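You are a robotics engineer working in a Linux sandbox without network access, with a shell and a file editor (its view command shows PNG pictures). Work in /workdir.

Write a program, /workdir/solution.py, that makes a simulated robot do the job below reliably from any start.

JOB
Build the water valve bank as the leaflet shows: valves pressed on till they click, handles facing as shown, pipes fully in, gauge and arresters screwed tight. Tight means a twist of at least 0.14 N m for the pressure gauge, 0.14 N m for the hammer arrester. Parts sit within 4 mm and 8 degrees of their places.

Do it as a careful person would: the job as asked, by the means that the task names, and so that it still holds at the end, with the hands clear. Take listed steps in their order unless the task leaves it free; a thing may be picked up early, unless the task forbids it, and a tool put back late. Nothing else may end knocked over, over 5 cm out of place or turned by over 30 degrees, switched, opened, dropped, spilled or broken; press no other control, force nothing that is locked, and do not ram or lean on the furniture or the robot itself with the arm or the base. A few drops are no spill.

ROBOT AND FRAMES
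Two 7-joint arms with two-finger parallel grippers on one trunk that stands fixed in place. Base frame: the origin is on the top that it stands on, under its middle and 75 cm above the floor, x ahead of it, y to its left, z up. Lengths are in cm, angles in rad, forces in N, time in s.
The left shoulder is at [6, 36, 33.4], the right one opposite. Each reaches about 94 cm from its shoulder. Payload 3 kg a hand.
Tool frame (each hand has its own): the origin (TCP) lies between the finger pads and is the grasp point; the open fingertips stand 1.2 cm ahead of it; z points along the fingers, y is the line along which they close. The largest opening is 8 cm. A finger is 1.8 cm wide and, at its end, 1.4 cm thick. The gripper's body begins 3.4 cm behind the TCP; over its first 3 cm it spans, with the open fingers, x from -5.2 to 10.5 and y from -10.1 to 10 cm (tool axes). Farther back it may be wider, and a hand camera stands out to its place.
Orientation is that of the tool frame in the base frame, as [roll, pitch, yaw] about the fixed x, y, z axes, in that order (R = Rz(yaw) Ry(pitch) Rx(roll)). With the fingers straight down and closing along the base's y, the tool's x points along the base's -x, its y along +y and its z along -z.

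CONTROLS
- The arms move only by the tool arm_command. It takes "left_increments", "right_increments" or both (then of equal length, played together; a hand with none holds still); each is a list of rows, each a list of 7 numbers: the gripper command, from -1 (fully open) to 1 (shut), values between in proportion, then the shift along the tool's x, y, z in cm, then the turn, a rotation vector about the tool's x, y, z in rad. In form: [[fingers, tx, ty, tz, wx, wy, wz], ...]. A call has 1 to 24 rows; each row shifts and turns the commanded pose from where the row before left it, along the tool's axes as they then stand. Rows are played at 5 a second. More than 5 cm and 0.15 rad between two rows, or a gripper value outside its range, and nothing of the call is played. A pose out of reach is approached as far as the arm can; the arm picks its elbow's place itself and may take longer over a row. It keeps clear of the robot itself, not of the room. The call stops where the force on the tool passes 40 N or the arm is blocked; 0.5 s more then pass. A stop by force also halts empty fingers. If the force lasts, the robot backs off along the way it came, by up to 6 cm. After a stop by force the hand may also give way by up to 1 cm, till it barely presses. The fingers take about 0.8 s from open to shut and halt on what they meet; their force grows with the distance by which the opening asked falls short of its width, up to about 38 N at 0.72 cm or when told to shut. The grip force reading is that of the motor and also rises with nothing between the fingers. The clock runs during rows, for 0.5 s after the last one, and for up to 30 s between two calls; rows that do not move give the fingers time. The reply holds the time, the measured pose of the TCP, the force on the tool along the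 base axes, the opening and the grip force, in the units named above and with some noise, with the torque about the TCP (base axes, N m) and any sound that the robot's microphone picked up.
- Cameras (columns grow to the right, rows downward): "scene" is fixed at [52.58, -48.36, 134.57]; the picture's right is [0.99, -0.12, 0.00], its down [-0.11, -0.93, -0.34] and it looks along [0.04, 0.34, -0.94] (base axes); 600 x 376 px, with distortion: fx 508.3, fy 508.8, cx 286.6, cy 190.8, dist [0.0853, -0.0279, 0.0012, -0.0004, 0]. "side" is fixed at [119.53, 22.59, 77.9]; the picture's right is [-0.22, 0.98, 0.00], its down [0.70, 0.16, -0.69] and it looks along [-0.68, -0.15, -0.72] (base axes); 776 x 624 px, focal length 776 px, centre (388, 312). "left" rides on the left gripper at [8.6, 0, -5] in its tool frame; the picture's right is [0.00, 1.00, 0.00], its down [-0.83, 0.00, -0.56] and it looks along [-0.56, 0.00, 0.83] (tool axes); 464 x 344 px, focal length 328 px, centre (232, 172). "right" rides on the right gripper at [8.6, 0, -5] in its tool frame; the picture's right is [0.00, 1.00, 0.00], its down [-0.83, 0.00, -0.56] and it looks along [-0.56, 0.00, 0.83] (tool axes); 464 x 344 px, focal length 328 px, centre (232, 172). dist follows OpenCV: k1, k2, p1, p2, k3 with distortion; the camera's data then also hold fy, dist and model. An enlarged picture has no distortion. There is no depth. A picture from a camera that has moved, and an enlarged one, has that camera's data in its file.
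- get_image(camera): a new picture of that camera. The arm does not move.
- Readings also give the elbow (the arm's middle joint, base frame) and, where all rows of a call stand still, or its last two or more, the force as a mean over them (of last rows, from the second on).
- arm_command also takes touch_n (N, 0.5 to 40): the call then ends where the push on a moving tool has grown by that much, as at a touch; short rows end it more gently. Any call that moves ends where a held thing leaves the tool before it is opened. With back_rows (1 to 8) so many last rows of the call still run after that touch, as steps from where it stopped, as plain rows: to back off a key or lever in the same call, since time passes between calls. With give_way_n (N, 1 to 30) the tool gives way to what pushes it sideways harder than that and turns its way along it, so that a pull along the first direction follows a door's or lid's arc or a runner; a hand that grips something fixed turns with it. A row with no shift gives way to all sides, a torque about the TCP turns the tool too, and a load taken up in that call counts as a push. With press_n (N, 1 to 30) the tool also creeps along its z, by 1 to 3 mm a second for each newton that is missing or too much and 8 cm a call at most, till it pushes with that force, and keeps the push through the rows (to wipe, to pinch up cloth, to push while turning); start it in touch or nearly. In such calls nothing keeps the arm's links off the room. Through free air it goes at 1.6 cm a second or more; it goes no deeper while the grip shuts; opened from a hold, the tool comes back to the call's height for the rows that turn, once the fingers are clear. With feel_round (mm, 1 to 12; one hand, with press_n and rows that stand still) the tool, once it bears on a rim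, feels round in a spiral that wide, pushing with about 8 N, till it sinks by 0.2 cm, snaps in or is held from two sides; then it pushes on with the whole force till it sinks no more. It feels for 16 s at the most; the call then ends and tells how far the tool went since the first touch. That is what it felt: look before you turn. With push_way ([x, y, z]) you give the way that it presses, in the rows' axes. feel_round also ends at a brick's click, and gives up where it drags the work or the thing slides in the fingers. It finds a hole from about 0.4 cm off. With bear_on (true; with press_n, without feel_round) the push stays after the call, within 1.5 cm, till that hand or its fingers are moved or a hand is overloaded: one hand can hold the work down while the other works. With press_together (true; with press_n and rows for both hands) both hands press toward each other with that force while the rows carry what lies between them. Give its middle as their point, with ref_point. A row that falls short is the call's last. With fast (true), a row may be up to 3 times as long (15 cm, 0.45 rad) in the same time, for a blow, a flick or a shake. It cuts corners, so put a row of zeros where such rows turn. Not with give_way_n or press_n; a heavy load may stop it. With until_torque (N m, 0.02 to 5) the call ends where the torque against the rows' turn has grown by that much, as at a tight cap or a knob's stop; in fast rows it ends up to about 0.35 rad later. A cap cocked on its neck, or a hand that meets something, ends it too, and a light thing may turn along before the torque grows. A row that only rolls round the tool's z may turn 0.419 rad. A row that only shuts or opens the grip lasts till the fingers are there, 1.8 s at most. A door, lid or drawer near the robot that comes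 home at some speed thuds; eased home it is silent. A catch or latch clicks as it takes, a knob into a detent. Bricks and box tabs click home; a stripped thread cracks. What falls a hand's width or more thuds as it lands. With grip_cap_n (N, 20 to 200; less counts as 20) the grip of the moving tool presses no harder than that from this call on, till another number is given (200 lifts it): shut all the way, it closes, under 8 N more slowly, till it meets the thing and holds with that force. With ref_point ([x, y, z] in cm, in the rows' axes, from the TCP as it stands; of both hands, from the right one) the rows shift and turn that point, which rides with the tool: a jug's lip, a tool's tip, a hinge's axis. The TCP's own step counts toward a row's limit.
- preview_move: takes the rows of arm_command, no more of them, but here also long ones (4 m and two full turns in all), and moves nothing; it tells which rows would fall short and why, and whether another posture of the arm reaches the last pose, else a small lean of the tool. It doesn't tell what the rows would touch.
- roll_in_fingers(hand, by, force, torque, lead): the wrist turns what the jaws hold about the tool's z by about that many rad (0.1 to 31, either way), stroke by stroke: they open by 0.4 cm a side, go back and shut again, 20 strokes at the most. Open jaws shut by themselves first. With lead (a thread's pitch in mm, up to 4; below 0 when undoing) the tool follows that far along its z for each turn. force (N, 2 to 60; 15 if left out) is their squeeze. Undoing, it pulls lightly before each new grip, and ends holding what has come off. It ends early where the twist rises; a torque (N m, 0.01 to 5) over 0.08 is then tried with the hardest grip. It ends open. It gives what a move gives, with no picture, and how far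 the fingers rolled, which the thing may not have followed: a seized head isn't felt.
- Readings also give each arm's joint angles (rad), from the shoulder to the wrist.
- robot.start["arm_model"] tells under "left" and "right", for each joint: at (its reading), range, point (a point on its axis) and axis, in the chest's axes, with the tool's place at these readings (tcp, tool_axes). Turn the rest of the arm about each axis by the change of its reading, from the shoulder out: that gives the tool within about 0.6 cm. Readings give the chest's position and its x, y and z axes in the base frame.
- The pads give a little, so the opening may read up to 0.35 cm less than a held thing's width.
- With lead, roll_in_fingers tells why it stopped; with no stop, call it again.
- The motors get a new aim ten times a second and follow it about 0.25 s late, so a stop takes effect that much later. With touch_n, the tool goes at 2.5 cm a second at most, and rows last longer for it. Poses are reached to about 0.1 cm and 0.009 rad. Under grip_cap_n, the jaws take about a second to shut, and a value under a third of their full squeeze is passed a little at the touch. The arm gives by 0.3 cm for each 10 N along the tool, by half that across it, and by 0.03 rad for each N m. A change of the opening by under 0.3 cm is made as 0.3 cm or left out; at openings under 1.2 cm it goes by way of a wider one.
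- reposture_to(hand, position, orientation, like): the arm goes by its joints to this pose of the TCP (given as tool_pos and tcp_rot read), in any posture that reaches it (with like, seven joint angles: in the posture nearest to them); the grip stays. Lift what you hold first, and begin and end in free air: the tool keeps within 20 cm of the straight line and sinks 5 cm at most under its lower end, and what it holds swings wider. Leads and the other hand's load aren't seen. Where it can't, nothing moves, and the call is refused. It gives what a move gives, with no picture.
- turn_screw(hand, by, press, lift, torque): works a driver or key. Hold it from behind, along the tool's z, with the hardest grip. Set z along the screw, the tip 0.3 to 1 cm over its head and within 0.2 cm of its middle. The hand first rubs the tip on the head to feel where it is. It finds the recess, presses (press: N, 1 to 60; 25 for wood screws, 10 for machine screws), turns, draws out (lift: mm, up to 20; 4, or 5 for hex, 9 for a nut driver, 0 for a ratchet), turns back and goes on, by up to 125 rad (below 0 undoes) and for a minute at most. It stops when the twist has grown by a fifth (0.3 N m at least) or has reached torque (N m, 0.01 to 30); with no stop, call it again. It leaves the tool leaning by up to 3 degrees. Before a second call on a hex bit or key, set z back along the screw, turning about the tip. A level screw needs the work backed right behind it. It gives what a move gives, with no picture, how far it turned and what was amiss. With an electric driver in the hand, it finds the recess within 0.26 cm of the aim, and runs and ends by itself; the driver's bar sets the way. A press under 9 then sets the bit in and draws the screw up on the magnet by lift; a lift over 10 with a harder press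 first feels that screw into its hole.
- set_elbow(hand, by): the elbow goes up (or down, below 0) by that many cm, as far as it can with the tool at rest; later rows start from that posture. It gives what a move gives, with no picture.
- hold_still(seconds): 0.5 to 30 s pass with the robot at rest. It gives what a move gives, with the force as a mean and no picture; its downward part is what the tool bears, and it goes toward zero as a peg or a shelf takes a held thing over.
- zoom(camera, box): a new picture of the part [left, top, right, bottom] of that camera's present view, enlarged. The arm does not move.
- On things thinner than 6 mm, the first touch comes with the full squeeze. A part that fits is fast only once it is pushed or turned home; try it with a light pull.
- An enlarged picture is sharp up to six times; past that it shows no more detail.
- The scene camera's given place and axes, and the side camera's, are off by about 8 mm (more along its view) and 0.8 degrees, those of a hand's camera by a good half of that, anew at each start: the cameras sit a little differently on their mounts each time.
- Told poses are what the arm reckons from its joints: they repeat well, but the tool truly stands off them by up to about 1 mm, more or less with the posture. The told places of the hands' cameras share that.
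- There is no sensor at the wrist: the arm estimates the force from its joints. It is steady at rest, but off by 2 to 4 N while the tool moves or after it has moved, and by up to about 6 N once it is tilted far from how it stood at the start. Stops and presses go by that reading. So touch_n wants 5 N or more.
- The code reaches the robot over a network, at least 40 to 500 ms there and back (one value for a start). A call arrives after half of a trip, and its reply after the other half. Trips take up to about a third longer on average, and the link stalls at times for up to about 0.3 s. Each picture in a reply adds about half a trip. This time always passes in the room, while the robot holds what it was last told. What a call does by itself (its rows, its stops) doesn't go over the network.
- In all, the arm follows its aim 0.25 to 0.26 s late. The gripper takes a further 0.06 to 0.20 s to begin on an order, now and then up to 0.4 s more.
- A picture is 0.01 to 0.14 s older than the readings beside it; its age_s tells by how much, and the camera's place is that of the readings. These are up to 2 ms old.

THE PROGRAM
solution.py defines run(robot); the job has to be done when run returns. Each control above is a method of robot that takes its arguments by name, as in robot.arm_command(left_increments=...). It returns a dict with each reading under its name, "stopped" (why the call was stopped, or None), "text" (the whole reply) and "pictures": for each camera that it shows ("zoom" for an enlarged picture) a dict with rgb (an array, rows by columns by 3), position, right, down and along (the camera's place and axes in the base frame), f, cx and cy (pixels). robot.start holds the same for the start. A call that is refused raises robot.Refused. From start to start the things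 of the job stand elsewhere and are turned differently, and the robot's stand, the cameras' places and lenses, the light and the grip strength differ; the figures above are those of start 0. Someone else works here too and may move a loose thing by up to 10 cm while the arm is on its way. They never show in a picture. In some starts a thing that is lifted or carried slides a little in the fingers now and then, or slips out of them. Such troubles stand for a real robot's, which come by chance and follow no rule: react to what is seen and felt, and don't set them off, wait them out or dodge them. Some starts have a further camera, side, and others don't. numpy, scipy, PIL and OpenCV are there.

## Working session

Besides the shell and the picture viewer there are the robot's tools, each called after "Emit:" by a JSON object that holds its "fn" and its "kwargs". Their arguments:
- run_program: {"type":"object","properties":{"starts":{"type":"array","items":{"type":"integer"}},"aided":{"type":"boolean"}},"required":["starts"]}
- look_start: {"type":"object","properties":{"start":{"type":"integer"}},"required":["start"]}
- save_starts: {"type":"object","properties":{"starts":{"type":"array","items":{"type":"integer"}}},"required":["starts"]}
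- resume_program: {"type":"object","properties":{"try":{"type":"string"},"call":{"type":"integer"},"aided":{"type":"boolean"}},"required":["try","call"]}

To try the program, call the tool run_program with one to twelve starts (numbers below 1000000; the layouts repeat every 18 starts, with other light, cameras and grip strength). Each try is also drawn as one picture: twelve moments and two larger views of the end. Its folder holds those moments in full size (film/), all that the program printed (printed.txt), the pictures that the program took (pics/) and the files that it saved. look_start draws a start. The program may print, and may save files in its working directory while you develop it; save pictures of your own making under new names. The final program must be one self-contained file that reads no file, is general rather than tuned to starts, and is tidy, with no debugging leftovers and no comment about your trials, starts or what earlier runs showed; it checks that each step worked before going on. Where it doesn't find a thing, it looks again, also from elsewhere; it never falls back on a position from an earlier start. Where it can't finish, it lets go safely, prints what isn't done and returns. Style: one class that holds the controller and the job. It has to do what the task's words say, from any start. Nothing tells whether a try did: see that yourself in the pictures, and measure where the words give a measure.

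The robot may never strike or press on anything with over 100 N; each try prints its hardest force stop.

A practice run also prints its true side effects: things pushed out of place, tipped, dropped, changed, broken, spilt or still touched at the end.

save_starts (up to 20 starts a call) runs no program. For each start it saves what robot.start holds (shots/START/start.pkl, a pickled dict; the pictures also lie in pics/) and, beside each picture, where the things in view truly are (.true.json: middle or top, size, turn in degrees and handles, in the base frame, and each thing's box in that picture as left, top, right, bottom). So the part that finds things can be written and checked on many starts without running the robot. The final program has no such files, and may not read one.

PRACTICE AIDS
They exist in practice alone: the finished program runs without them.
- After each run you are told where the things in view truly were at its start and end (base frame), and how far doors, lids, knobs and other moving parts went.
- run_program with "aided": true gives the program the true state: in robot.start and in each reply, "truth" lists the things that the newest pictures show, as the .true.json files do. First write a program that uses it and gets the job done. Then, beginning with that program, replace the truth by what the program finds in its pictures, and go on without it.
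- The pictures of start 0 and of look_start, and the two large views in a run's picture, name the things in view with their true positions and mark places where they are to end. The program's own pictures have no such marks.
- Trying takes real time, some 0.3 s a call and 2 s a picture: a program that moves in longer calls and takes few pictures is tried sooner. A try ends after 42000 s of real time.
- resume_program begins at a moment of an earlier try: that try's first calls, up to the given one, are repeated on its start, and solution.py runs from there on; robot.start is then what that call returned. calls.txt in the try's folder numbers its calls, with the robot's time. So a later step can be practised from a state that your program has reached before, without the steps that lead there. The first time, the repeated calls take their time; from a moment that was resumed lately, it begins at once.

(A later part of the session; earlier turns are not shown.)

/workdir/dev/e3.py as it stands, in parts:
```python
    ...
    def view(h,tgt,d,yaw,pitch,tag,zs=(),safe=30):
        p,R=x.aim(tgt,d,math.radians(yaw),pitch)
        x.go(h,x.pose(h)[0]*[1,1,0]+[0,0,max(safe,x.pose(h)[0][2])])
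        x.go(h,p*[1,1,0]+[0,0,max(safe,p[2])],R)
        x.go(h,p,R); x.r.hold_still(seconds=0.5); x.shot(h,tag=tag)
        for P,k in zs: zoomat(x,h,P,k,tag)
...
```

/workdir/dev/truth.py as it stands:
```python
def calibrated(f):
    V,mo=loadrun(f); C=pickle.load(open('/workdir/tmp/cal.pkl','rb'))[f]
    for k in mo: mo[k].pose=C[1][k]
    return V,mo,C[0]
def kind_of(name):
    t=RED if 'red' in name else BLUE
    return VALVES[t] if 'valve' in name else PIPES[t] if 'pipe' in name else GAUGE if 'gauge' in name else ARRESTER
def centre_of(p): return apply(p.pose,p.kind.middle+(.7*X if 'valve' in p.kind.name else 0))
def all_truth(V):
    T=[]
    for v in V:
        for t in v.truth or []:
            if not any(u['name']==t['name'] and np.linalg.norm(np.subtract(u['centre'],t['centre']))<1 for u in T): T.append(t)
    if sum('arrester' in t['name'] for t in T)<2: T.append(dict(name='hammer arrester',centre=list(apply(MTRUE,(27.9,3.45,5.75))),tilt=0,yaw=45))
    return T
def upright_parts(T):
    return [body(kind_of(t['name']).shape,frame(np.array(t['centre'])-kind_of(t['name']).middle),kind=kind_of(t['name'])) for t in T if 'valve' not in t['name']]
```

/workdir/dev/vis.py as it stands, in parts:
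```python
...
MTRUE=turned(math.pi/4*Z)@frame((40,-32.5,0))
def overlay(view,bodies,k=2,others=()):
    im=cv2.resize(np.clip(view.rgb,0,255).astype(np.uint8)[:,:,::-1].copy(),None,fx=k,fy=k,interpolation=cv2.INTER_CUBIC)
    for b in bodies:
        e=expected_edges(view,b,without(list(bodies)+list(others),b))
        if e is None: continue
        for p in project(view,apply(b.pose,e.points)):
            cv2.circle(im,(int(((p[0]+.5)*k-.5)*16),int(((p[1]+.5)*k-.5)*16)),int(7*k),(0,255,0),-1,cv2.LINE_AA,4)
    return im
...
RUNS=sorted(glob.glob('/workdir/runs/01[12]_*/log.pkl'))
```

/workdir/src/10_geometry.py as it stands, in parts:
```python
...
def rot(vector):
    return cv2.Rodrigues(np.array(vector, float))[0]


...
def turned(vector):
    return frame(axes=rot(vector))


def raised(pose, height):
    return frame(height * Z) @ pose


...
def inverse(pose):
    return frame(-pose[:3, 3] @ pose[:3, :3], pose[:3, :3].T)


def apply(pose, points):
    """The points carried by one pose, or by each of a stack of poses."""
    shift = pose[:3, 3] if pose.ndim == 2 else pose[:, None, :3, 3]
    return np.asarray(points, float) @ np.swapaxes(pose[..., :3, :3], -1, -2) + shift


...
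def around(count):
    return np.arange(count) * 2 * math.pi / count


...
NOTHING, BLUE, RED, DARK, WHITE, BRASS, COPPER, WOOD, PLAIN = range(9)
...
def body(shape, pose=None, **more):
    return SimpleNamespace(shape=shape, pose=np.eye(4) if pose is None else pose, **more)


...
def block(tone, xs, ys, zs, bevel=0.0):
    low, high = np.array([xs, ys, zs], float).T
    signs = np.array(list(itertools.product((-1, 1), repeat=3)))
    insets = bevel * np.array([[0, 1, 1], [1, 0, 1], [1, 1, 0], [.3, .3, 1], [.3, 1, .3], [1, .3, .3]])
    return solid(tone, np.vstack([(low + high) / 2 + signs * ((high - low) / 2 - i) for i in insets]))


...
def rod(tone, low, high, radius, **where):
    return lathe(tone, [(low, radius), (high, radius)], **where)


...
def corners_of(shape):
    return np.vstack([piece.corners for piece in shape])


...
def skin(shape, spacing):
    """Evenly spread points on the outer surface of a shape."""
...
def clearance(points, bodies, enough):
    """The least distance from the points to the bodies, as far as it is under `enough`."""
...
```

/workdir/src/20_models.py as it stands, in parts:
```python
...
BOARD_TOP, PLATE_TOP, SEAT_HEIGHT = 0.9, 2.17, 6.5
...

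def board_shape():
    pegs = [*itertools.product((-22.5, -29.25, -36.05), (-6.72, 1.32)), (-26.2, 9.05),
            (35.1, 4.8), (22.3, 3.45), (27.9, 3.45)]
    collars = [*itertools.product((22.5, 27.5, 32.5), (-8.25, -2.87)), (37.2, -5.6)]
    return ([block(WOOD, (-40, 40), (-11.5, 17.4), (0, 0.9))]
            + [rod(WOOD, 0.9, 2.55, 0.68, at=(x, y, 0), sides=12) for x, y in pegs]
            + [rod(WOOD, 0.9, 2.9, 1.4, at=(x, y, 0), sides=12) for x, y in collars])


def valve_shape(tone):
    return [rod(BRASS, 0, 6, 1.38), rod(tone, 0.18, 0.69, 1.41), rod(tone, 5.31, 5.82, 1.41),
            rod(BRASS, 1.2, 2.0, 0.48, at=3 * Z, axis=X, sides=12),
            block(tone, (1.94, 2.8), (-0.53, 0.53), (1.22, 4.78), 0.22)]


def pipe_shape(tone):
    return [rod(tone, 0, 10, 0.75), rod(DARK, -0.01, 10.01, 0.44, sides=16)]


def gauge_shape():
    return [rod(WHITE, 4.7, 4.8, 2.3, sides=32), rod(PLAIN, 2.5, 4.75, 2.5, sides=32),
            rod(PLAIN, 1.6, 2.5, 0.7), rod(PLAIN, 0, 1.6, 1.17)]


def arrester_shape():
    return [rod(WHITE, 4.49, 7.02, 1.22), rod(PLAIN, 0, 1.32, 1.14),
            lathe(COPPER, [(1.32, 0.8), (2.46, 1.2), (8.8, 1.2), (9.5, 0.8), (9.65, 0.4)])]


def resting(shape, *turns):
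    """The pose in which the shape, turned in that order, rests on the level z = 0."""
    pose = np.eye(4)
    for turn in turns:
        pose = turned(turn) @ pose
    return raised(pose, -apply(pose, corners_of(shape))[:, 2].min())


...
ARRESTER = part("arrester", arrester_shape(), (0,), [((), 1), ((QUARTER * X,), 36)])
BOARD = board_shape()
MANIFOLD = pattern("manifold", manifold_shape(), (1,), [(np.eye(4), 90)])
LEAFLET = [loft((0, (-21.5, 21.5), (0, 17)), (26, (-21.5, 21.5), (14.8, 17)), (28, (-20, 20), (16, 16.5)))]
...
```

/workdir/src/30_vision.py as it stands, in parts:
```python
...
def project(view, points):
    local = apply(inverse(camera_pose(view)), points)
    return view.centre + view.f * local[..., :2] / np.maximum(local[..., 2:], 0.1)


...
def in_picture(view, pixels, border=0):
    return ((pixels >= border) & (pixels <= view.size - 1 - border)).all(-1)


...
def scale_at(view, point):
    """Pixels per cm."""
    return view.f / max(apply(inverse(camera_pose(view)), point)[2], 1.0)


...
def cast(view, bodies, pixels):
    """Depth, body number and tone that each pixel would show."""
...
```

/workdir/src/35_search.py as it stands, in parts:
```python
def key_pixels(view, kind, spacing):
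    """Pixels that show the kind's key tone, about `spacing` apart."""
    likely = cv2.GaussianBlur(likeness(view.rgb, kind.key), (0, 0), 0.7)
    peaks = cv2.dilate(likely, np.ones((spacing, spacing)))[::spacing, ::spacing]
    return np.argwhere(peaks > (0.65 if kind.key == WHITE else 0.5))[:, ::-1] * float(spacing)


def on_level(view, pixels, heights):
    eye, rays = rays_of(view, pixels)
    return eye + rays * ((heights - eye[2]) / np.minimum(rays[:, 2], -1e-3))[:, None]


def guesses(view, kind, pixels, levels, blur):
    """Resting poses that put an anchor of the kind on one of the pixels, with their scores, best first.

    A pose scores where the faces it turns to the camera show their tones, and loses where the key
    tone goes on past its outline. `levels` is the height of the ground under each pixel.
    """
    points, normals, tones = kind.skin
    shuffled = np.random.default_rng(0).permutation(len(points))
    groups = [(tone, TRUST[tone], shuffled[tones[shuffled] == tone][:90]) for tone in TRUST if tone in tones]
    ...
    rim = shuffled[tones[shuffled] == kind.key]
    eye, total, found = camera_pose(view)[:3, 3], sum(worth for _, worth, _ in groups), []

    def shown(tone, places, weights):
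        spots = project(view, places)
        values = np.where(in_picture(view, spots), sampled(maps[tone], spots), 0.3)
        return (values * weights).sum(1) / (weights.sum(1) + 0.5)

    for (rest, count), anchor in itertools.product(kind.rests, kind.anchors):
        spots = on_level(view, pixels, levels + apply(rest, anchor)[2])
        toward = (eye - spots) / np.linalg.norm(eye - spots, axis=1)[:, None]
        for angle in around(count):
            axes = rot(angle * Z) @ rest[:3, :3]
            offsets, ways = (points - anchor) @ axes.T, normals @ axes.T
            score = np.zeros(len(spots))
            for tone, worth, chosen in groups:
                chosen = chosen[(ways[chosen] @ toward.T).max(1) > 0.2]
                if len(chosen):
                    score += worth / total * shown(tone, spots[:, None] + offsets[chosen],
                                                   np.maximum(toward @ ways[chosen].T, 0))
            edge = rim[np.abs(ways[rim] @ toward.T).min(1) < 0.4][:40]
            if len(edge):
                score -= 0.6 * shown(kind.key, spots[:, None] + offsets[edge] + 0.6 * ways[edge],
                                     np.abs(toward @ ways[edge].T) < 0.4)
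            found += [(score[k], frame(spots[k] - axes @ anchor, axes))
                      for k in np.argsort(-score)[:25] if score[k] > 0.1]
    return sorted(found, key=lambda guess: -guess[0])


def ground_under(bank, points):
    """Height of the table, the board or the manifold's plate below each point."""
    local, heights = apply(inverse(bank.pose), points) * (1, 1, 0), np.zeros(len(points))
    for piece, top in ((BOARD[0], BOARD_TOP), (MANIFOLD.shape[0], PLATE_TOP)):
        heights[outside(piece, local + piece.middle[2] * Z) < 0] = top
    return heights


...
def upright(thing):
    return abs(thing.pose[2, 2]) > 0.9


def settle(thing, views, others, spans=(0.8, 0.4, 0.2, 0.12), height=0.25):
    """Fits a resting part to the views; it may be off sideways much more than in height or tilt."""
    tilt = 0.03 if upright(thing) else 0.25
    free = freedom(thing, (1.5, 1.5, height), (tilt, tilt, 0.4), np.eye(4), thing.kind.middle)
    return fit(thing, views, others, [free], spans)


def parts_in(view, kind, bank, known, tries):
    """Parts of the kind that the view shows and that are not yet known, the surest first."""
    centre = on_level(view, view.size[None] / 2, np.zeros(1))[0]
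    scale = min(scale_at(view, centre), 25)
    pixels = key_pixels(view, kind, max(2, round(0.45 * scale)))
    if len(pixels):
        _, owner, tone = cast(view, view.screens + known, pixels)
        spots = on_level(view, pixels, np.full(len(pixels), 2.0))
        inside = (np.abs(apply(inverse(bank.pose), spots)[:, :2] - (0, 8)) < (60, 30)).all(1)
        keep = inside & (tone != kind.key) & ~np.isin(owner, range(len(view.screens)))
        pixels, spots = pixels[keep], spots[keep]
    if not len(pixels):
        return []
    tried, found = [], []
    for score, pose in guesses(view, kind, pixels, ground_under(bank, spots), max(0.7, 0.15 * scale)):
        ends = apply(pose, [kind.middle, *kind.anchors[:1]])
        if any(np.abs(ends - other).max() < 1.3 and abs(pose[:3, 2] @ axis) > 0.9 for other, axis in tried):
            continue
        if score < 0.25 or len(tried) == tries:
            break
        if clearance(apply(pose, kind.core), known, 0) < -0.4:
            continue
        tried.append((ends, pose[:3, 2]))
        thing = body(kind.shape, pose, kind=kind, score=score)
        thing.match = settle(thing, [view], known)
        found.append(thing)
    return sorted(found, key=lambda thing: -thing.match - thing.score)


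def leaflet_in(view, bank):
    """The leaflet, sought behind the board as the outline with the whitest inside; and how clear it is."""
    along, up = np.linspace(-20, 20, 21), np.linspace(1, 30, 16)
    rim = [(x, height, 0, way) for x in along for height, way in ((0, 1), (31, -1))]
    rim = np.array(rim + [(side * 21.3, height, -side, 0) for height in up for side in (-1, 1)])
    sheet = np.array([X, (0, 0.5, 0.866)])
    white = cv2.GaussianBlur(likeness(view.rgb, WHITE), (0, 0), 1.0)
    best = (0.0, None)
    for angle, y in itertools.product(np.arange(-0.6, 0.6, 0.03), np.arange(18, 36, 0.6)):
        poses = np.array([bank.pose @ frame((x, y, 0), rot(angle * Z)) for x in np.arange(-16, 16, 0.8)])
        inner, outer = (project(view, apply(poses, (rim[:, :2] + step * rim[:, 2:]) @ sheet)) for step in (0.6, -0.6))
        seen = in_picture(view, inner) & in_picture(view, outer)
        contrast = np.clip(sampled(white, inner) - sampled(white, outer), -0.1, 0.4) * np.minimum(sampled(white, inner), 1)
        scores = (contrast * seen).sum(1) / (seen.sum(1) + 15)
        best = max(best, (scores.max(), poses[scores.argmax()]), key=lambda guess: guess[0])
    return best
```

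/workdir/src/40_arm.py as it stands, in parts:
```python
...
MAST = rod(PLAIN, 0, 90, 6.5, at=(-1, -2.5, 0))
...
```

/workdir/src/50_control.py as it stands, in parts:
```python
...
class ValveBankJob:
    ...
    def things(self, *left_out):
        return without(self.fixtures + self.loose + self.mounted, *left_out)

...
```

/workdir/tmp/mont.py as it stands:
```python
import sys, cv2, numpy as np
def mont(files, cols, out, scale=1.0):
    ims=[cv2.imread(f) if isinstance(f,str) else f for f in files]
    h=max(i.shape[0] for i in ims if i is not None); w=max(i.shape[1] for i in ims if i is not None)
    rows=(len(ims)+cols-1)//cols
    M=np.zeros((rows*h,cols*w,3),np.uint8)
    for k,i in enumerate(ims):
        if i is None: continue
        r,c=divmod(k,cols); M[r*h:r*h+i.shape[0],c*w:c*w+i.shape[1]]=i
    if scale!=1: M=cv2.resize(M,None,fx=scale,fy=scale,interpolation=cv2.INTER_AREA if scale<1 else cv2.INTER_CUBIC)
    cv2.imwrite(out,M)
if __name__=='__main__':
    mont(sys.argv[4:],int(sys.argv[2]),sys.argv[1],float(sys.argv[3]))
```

View /workdir/tmp/m.png

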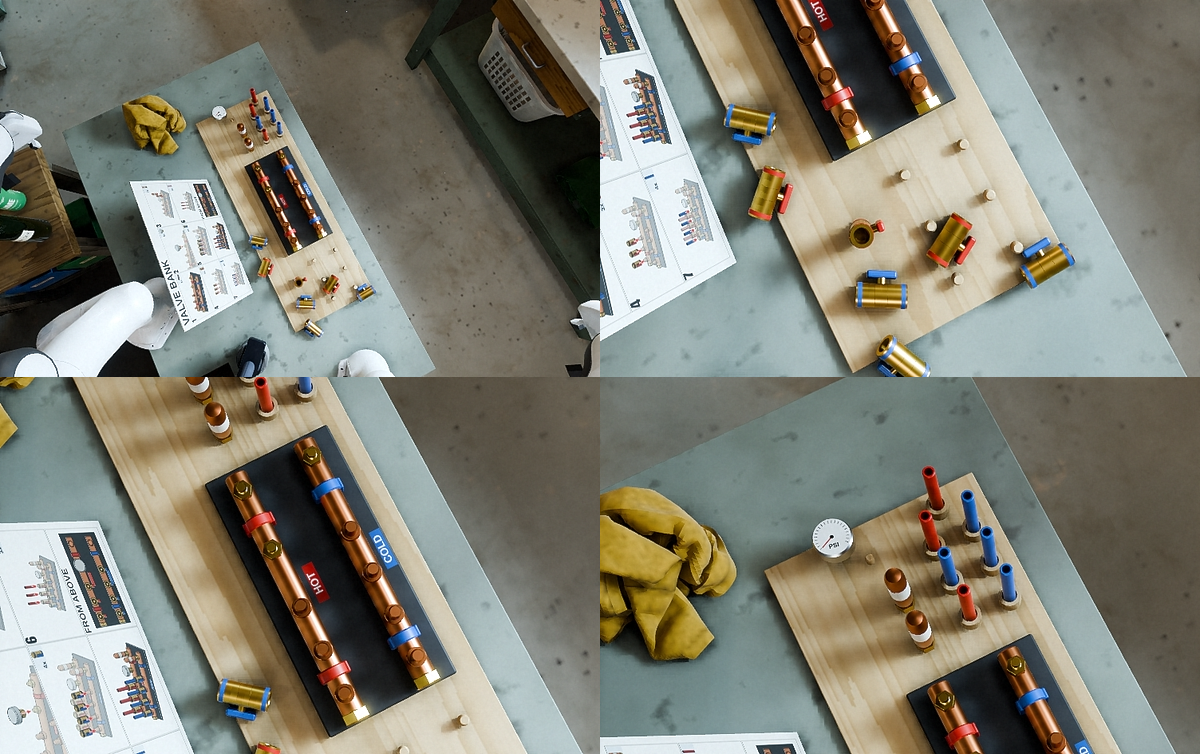

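```bash
cd /workdir && python3 - <<'E'
import re
s=open('src/20_models.py').read()
s=s.replace('''def board_shape():
''','''def rack_shape():
''').replace('''    return ([block(WOOD, (-40, 40), (-11.5, 17.4), (0, 0.9))]
            + [rod(WOOD, 0.9, 2.55, 0.68, at=(x, y, 0), sides=12) for x, y in pegs]
            + [rod(WOOD, 0.9, 2.9, 1.4, at=(x, y, 0), sides=12) for x, y in collars])''','''    return ([rod(WOOD, BOARD_TOP, 2.55, 0.68, at=(x, y, 0), sides=12) for x, y in pegs]
            + [rod(WOOD, BOARD_TOP, 2.9, 1.4, at=(x, y, 0), sides=12) for x, y in collars])''')
s=s.replace('BOARD = board_shape()\n','BOARD = [block(WOOD, (-40, 40), (-11.5, 17.4), (0, BOARD_TOP))]\nRACK = rack_shape()\n')
open('src/20_models.py','w').write(s)
s=open('src/35_search.py').read()
s=s.replace('def guesses(view, kind, pixels, levels, blur):','def guesses(view, kind, rest, pixels, levels, blur):')
s=s.replace('''    for (rest, count), anchor in itertools.product(kind.rests, kind.anchors):
        spots = on_level(view, pixels, levels + apply(rest, anchor)[2])''','''    for anchor in kind.anchors:
        spots = on_level(view, pixels, levels + apply(rest.pose, anchor)[2])''').replace('around(count):\n            axes = rot(angle * Z) @ rest[:3, :3]','around(rest.headings):\n            axes = rot(angle * Z) @ rest.pose[:3, :3]')
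s=s.replace('np.argsort(-score)[:25] if','np.argsort(-score)[:25 + 600 // rest.headings] if')
a=s.index('def parts_in'); b=s.index('def leaflet_in')
s=s[:a]+'''def in_sight(view, thing, others):
    """The share of the part's length that the view shows."""
    spots = project(view, apply(thing.pose, thing.kind.core))
    return (in_picture(view, spots, 6) & (cast(view, [thing, *others, *view.screens], spots)[1] == 0)).mean()


def overlaps(thing, others):
    return clearance(apply(thing.pose, thing.kind.core), others, 0.3) < 0.2


def parts_in(view, kind, rest, bank, known, tries=8):
    """Likely parts of the kind, resting that way, that the view shows besides the known things."""
    scale = min(scale_at(view, on_level(view, view.size[None] / 2, np.zeros(1))[0]), 25)
    pixels = key_pixels(view, kind, max(2, round(0.45 * scale)))
    if len(pixels):
        halo = 0.35 * scale * np.array([(0, 0), (1, 0), (-1, 0), (0, 1), (0, -1)])
        _, owner, tone = cast(view, view.screens + known, pixels[:, None] + halo)
        explained = ((tone == kind.key) | np.isin(owner, range(len(view.screens)))).reshape(-1, 5).any(1)
        spots = on_level(view, pixels, np.full(len(pixels), 2.0))
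        keep = ~explained & (np.abs(apply(inverse(bank.pose), spots)[:, :2] - (0, 8)) < (60, 28)).all(1)
        pixels, spots = pixels[keep], spots[keep]
    if not len(pixels):
        return []
    tried, found = [], []
    for score, pose in guesses(view, kind, rest, pixels, ground_under(bank, spots), max(0.7, 0.15 * scale)):
        ends = apply(pose, [kind.middle, kind.anchors[0]])
        if len(tried) == tries + len(found):
            break
        if any(np.abs(ends - other).max() < 1.3 and abs(pose[:3, 2] @ axis) > 0.9 for other, axis in tried):
            continue
        thing = body(kind.shape, pose, kind=kind, score=score)
        if overlaps(thing, found) or clearance(apply(pose, kind.core), known, 0) < -0.4 or in_sight(view, thing, known) < 0.45:
            continue
        tried.append((ends, pose[:3, 2]))
        thing.match = settle(thing, [view], known + found)
        if thing.match > 0.6 and not overlaps(thing, known + found) and in_sight(view, thing, known + found) > 0.45:
            found.append(thing)
    return found


'''+s[b:]
open('src/35_search.py','w').write(s)
s=open('src/20_models.py').read()
a=s.index('def resting'); b=s.index('BOARD = [')
s=s[:a]+'''Rest = namedtuple("Rest", "pose headings usual")


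def resting(shape, turns, headings, usual):
    """How the shape, turned in that order, rests on the level z = 0; and how many headings to try."""
    pose = np.eye(4)
    for turn in turns:
        pose = turned(turn) @ pose
    return Rest(raised(pose, -apply(pose, corners_of(shape))[:, 2].min()), headings, usual)


def pattern(name, shape, anchors, rests, **more):
    """What it takes to find a shape in a picture; `anchors` numbers the solids whose tone gives it away."""
    size = np.ptp(corners_of(shape), axis=0).max()
    return SimpleNamespace(name=name, shape=shape, skin=skin(shape, max(0.45, size / 35)), rests=rests,
                           key=shape[anchors[0]].tone, anchors=[shape[k].middle for k in anchors], **more)


def part(name, shape, anchors, rests, **more):
    length = corners_of(shape)[:, 2].max()
    return pattern(name, shape, anchors, [resting(shape, *rest) for rest in rests], length=length,
                   middle=length / 2 * Z, core=np.linspace(0.15, 0.85, 6)[:, None] * length * Z, **more)


QUARTER = math.pi / 2
COLOUR_NAMES = {RED: "red", BLUE: "blue"}
VALVES = {tone: part(f"{colour} valve", valve_shape(tone), (4, 1), [((), 18, True), ((QUARTER * X, 0.3 * Y), 24, True)])
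          for tone, colour in COLOUR_NAMES.items()}
PIPES = {tone: part(f"{colour} pipe", pipe_shape(tone), (0,), [((), 1, True), ((QUARTER * X,), 48, False)])
         for tone, colour in COLOUR_NAMES.items()}
GAUGE = part("gauge", gauge_shape(), (0,), [((), 1, True), ((1.15 * X,), 18, False)])
ARRESTER = part("arrester", arrester_shape(), (0,), [((), 1, True), ((QUARTER * X,), 36, False)])
'''+s[b:]
s=s.replace('[(np.eye(4), 90)])','[Rest(np.eye(4), 90, True)])')
open('src/20_models.py','w').write(s)
E
cat > tmp/a6.py <<'E'
exec(open('/workdir/dev/vis.py').read()); exec(open('/workdir/dev/truth.py').read())
import os
KINDS=[(PIPES[BLUE],4),(PIPES[RED],3),(GAUGE,1),(ARRESTER,2),(VALVES[BLUE],4),(VALVES[RED],3)]
ims=[]; stats={}
PED=body([MAST]+[rod(PLAIN,0,38,9,at=(6,s*36,0)) for s in(1,-1)])
for f in RUNS:
    V,mo,M=calibrated(f); bank=body(MANIFOLD.shape,M); T=all_truth(V)
    fix=[bank,body(BOARD,M),body(LEAFLET,leaflet_in(V[0],bank)[1])]; t0=time.time(); out=[]
    for iv,v in enumerate(V):
        if not eval(sys.argv[1]): continue
        got=[]; v.screens.append(PED); cands=[]
        for kind,n in KINDS:
          for rest in kind.rests:
            if rest.usual or len(sys.argv)>2: cands+=parts_in(v,kind,rest,bank,fix)
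        for p in sorted(cands,key=lambda p:-p.match):
                kind=p.kind
                if overlaps(p,got): continue
                c=centre_of(p); d=min((np.linalg.norm(c-t['centre']),i) for i,t in enumerate(T) if kind_of(t['name']) is kind)
                good=d[0]<1.0 and upright(p)==(T[d[1]]['tilt']<20)
                stats.setdefault((kind.name.split()[-1],good),[]).append((p.match,p.score,d[0]))
                got.append(p); p.t=d[1] if good else -1
                if (not good) or (good and p.match<.7): out.append(f"{'ok' if good else 'BAD'} {v.cam[0]}{iv} {kind.name} m{p.match:.2f} s{p.score:.2f} d{d[0]:.1f}")
        v.got=got
        if len(ims)<12 and any(p.t<0 for p in got): ims.append(overlay(v,[p for p in got if p.t<0],1))
    hit={p.t for v in V for p in getattr(v,'got',[])}
    print(f[-16:-8],round(time.time()-t0,1),'missed',[t['name'] for i,t in enumerate(T) if i not in hit],out,flush=True)
for k,x in sorted(stats.items()): x=np.array(x); print(k,len(x),'match',np.percentile(x[:,0],[0,10,50,90,100]).round(2),'score',np.percentile(x[:,1],[0,10,50,90,100]).round(2),'d',np.percentile(x[:,2],[50,90]).round(2))
if ims: mont(ims,3,'tmp/m.png')
E
python3 tmp/a6.py "v.cam=='scene' and v.tag=='tile'"
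```

```text
start100 10.7 missed ['blue valve'] ['BAD s1 blue pipe m0.81 s0.23 d22.8', 'BAD s1 red pipe m0.63 s0.28 d50.7', 'BAD s2 red valve m0.78 s0.40 d1.9', 'BAD s2 blue pipe m0.63 s0.23 d22.3']
start112 11.0 missed [] ['BAD s2 blue valve m0.80 s0.25 d2.8', 'BAD s2 red valve m0.75 s0.21 d22.8', 'BAD s2 blue valve m0.71 s0.24 d24.5']
start114 10.4 missed ['blue valve', 'blue valve'] ['BAD s1 blue valve m0.91 s0.37 d1.0', 'BAD s1 red pipe m0.62 s0.27 d41.2', 'ok s2 blue pipe m0.63 s0.41 d0.8', 'BAD s2 red pipe m0.61 s0.28 d41.3', 'ok s2 blue pipe m0.61 s0.30 d0.7', 'BAD s3 red valve m0.68 s0.26 d18.9', 'ok s3 blue pipe m0.62 s0.38 d0.8', 'ok s3 blue pipe m0.61 s0.30 d0.7', 'ok s3 red pipe m0.61 s0.24 d0.3']
start116 11.1 missed [] ['ok s1 red valve m0.69 s0.38 d0.1', 'ok s2 red valve m0.69 s0.42 d0.1', 'ok s3 blue pipe m0.67 s0.32 d0.8', 'ok s3 red pipe m0.67 s0.44 d0.9']
start117 10.5 missed ['red pipe'] ['BAD s2 blue pipe m0.95 s0.43 d1.0', 'BAD s3 red pipe m0.70 s0.43 d1.1']
start119 10.9 missed ['blue pipe', 'red pipe', 'red pipe', 'hammer arrester', 'hammer arrester'] ['BAD s1 blue pipe m0.69 s0.15 d20.3', 'ok s1 blue valve m0.68 s0.28 d0.3', 'BAD s2 blue pipe m0.69 s0.19 d20.3', 'ok s2 blue valve m0.67 s0.28 d0.3', 'BAD s3 blue valve m0.69 s0.19 d49.5', 'BAD s3 red valve m0.67 s0.22 d45.2', 'ok s3 red pipe m0.60 s0.26 d0.0']
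start120 10.8 missed ['red valve'] []
start122 10.2 missed ['blue pipe', 'blue pipe', 'red pipe', 'red valve', 'hammer arrester', 'hammer arrester'] ['BAD s2 blue pipe m0.79 s0.20 d20.4', 'BAD s3 blue valve m0.88 s0.19 d39.2', 'BAD s3 blue valve m0.83 s0.19 d37.5', 'BAD s3 blue valve m0.75 s0.23 d46.9', 'BAD s3 red valve m0.74 s0.25 d44.6', 'BAD s3 blue valve m0.73 s0.18 d42.7', 'BAD s3 blue valve m0.65 s0.23 d39.3', 'BAD s3 blue valve m0.61 s0.19 d47.4', 'BAD s3 red valve m0.60 s0.24 d58.2']
start125 10.4 missed ['red pipe', 'red pipe', 'blue valve'] ['BAD s1 blue valve m0.80 s0.45 d1.2', 'BAD s3 blue valve m0.66 s0.21 d49.4', 'ok s3 red pipe m0.64 s0.33 d0.2']
('arrester', np.True_) 27 match [0.86 0.88 0.93 0.96 0.97] score [0.16 0.24 0.43 0.59 0.68] d [0.24 0.28]
('gauge', np.True_) 10 match [0.81 0.83 0.87 0.97 0.98] score [0.59 0.74 0.93 0.97 1.02] d [0.31 0.42]
('pipe', np.False_) 10 match [0.61 0.62 0.69 0.83 0.95] score [0.15 0.19 0.25 0.43 0.43] d [21.37 42.2 ]
('pipe', np.True_) 78 match [0.6  0.67 0.82 0.98 1.  ] score [0.22 0.28 0.34 0.42 0.51] d [0.31 0.63]
('valve', np.False_) 18 match [0.6  0.63 0.74 0.84 0.91] score [0.18 0.19 0.23 0.38 0.45] d [39.27 49.44]
('valve', np.True_) 90 match [0.67 0.76 0.88 0.92 0.96] score [0.26 0.34 0.45 0.55 0.61] d [0.22 0.73]
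```

```bash
cd /workdir && cat src/35_search.py | sed -n 1,125p
```

```text
def key_pixels(view, kind, spacing):
    """Pixels that show the kind's key tone, about `spacing` apart."""
    likely = cv2.GaussianBlur(likeness(view.rgb, kind.key), (0, 0), 0.7)
    peaks = cv2.dilate(likely, np.ones((spacing, spacing)))[::spacing, ::spacing]
    return np.argwhere(peaks > (0.65 if kind.key == WHITE else 0.5))[:, ::-1] * float(spacing)


def on_level(view, pixels, heights):
    eye, rays = rays_of(view, pixels)
    return eye + rays * ((heights - eye[2]) / np.minimum(rays[:, 2], -1e-3))[:, None]


def guesses(view, kind, rest, pixels, levels, blur):
    """Resting poses that put an anchor of the kind on one of the pixels, with their scores, best first.

    A pose scores where the faces it turns to the camera show their tones, and loses where the key
    tone goes on past its outline. `levels` is the height of the ground under each pixel.
    """
    points, normals, tones = kind.skin
    shuffled = np.random.default_rng(0).permutation(len(points))
    groups = [(tone, TRUST[tone], shuffled[tones[shuffled] == tone][:90]) for tone in TRUST if tone in tones]
    maps = {tone: cv2.GaussianBlur(likeness(view.rgb, tone), (0, 0), blur) for tone, _, _ in groups}
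    rim = shuffled[tones[shuffled] == kind.key]
    eye, total, found = camera_pose(view)[:3, 3], sum(worth for _, worth, _ in groups), []

    def shown(tone, places, weights):
        spots = project(view, places)
        values = np.where(in_picture(view, spots), sampled(maps[tone], spots), 0.3)
        return (values * weights).sum(1) / (weights.sum(1) + 0.5)

    for anchor in kind.anchors:
        spots = on_level(view, pixels, levels + apply(rest.pose, anchor)[2])
        toward = (eye - spots) / np.linalg.norm(eye - spots, axis=1)[:, None]
        for angle in around(rest.headings):
            axes = rot(angle * Z) @ rest.pose[:3, :3]
            offsets, ways = (points - anchor) @ axes.T, normals @ axes.T
            score = np.zeros(len(spots))
            for tone, worth, chosen in groups:
                chosen = chosen[(ways[chosen] @ toward.T).max(1) > 0.2]
                if len(chosen):
                    score += worth / total * shown(tone, spots[:, None] + offsets[chosen],
                                                   np.maximum(toward @ ways[chosen].T, 0))
            edge = rim[np.abs(ways[rim] @ toward.T).min(1) < 0.4][:40]
            if len(edge):
                score -= 0.6 * shown(kind.key, spots[:, None] + offsets[edge] + 0.6 * ways[edge],
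                                     np.abs(toward @ ways[edge].T) < 0.4)
            found += [(score[k], frame(spots[k] - axes @ anchor, axes))
                      for k in np.argsort(-score)[:25 + 600 // rest.headings] if score[k] > 0.1]
    return sorted(found, key=lambda guess: -guess[0])


def ground_under(bank, points):
    """Height of the table, the board or the manifold's plate below each point."""
    local, heights = apply(inverse(bank.pose), points) * (1, 1, 0), np.zeros(len(points))
    for piece, top in ((BOARD[0], BOARD_TOP), (MANIFOLD.shape[0], PLATE_TOP)):
        heights[outside(piece, local + piece.middle[2] * Z) < 0] = top
    return heights


def middle_of(thing):
    return apply(thing.pose, thing.kind.middle)


def upright(thing):
    return abs(thing.pose[2, 2]) > 0.9


def settle(thing, views, others, spans=(0.8, 0.4, 0.2, 0.12), height=0.25):
    """Fits a resting part to the views; it may be off sideways much more than in height or tilt."""
    tilt = 0.03 if upright(thing) else 0.25
    free = freedom(thing, (1.5, 1.5, height), (tilt, tilt, 0.4), np.eye(4), thing.kind.middle)
    return fit(thing, views, others, [free], spans)


def in_sight(view, thing, others):
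    """The share of the part's length that the view shows."""
    spots = project(view, apply(thing.pose, thing.kind.core))
    return (in_picture(view, spots, 6) & (cast(view, [thing, *others, *view.screens], spots)[1] == 0)).mean()


def overlaps(thing, others):
    return clearance(apply(thing.pose, thing.kind.core), others, 0.3) < 0.2


def parts_in(view, kind, rest, bank, known, tries=8):
    """Likely parts of the kind, resting that way, that the view shows besides the known things."""
    scale = min(scale_at(view, on_level(view, view.size[None] / 2, np.zeros(1))[0]), 25)
    pixels = key_pixels(view, kind, max(2, round(0.45 * scale)))
    if len(pixels):
        halo = 0.35 * scale * np.array([(0, 0), (1, 0), (-1, 0), (0, 1), (0, -1)])
        _, owner, tone = cast(view, view.screens + known, pixels[:, None] + halo)
        explained = ((tone == kind.key) | np.isin(owner, range(len(view.screens)))).reshape(-1, 5).any(1)
        spots = on_level(view, pixels, np.full(len(pixels), 2.0))
        keep = ~explained & (np.abs(apply(inverse(bank.pose), spots)[:, :2] - (0, 8)) < (60, 28)).all(1)
        pixels, spots = pixels[keep], spots[keep]
    if not len(pixels):
        return []
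    tried, found = [], []
    for score, pose in guesses(view, kind, rest, pixels, ground_under(bank, spots), max(0.7, 0.15 * scale)):
        ends = apply(pose, [kind.middle, kind.anchors[0]])
        if len(tried) == tries + len(found):
            break
        if any(np.abs(ends - other).max() < 1.3 and abs(pose[:3, 2] @ axis) > 0.9 for other, axis in tried):
            continue
        thing = body(kind.shape, pose, kind=kind, score=score)
        if overlaps(thing, found) or clearance(apply(pose, kind.core), known, 0) < -0.4 or in_sight(view, thing, known) < 0.45:
            continue
        tried.append((ends, pose[:3, 2]))
        thing.match = settle(thing, [view], known + found)
        if thing.match > 0.6 and not overlaps(thing, known + found) and in_sight(view, thing, known + found) > 0.45:
            found.append(thing)
    return found


def leaflet_in(view, bank):
    """The leaflet, sought behind the board as the outline with the whitest inside; and how clear it is."""
    along, up = np.linspace(-20, 20, 21), np.linspace(1, 30, 16)
    rim = [(x, height, 0, way) for x in along for height, way in ((0, 1), (31, -1))]
    rim = np.array(rim + [(side * 21.3, height, -side, 0) for height in up for side in (-1, 1)])
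    sheet = np.array([X, (0, 0.5, 0.866)])
    white = cv2.GaussianBlur(likeness(view.rgb, WHITE), (0, 0), 1.0)
    best = (0.0, None)
    for angle, y in itertools.product(np.arange(-0.6, 0.6, 0.03), np.arange(18, 36, 0.6)):
        poses = np.array([bank.pose @ frame((x, y, 0), rot(angle * Z)) for x in np.arange(-16, 16, 0.8)])
        inner, outer = (project(view, apply(poses, (rim[:, :2] + step * rim[:, 2:]) @ sheet)) for step in (0.6, -0.6))
```

View /workdir/tmp/m.png

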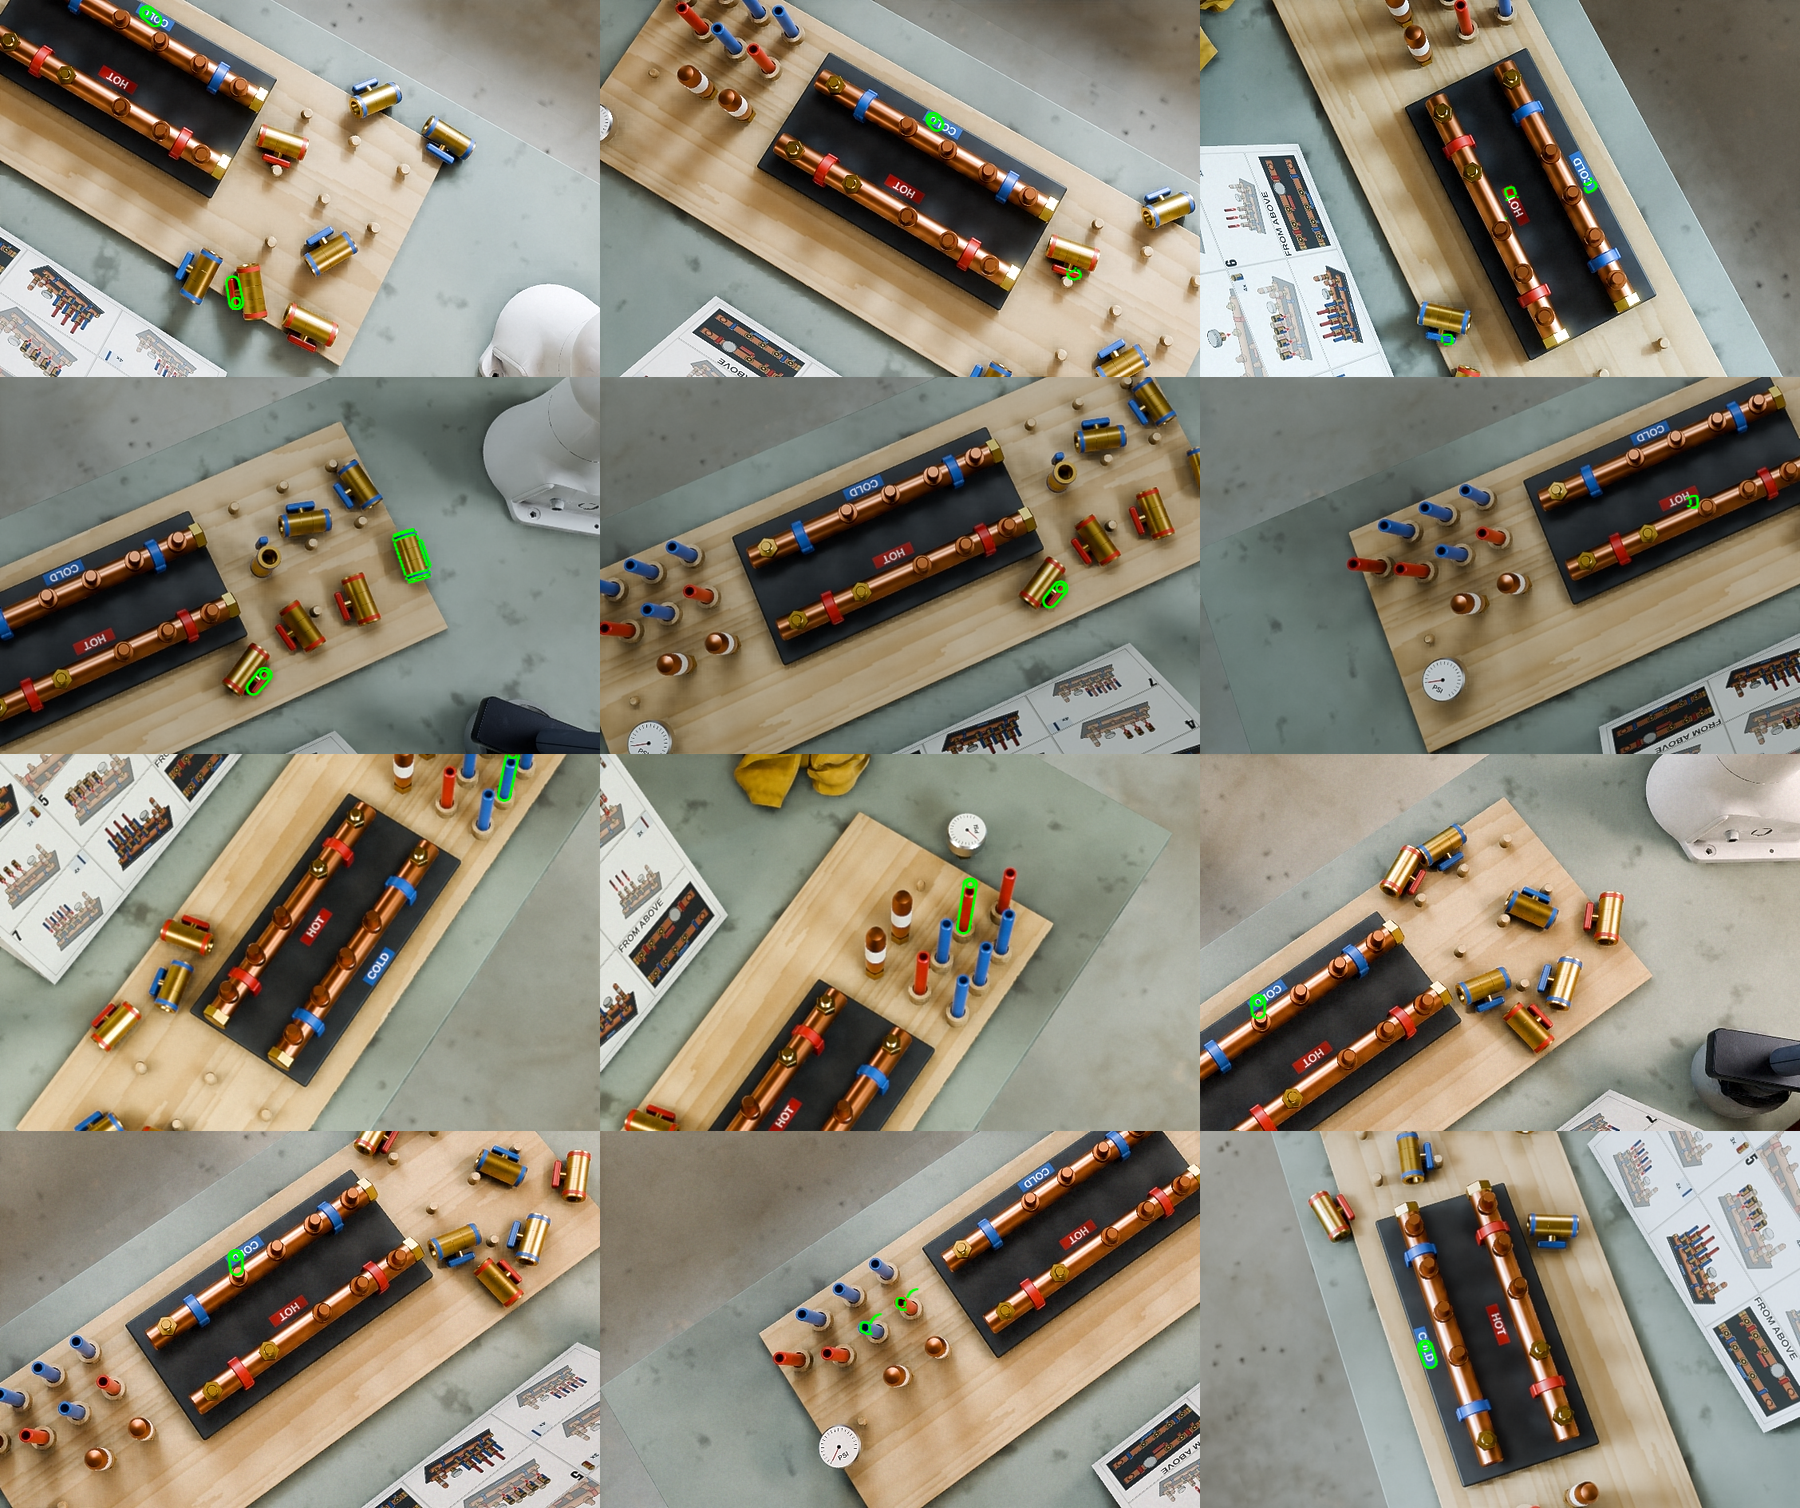

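```bash
cd /workdir && cat > tmp/b2.py <<'E'
exec(open('/workdir/dev/vis.py').read()); exec(open('/workdir/dev/truth.py').read())
ims=[]
for f in RUNS:
    V,mo,M=calibrated(f); T=all_truth(V)
    for t in T:
        if 'valve' in t['name'] and t['tilt']>20 and (abs(t['tilt']-90)>3 or abs(t['centre'][2]-2.0)>.25):
            c=np.array(t['centre']); print(f[-16:-8],t['name'],apply(inverse(MTRUE),c).round(1),t['yaw'],t['tilt'],t['foot_top_z'])
            vs=[v for v in V if in_picture(v,project(v,c),25) and v.tag!='whole']; vs.sort(key=lambda v:-scale_at(v,c)); 
            for v in (vs[:2]+vs[-1:]*2)[:2]:
                p=project(v,c); s=scale_at(v,c); A=np.array([[16/s,0,80-p[0]*16/s],[0,16/s,80-p[1]*16/s]])
                ims.append(cv2.warpAffine(v.rgb.astype(np.uint8)[:,:,::-1].copy(),A,(160,160),flags=cv2.INTER_CUBIC))
mont(ims,8,'tmp/m.png')
E
python3 tmp/b2.py
```

```text
start100 blue valve [-28.5 -12.5   1.8] -23.0 105 [-1.0, 4.5]
start100 blue valve [-39.1 -12.1   1.4] -47.0 90 [-0.1, 2.8]
start112 blue valve [-41.3  12.1   1.7] -173.0 77 [-1.0, 4.3]
start116 blue valve [-29.2  17.7   2.1] 97.0 75 [0.0, 4.2]
start117 blue valve [-32.  -13.4   1.6] -56.0 79 [-1.0, 4.1]
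start117 blue valve [-40.4  -9.9   1.9] -104.0 101 [-0.9, 4.7]
start122 blue valve [-40.9   7.3   1.4] -128.0 90 [-0.1, 2.8]
start122 red valve [-19.8 -13.    1.4] -33.0 90 [-0.1, 2.8]
start125 blue valve [-30.4 -12.6   1.7] 3.0 103 [-0.8, 4.3]
start125 red valve [-11.5  19.1   1.6] 95.0 78 [-1.0, 4.2]
```

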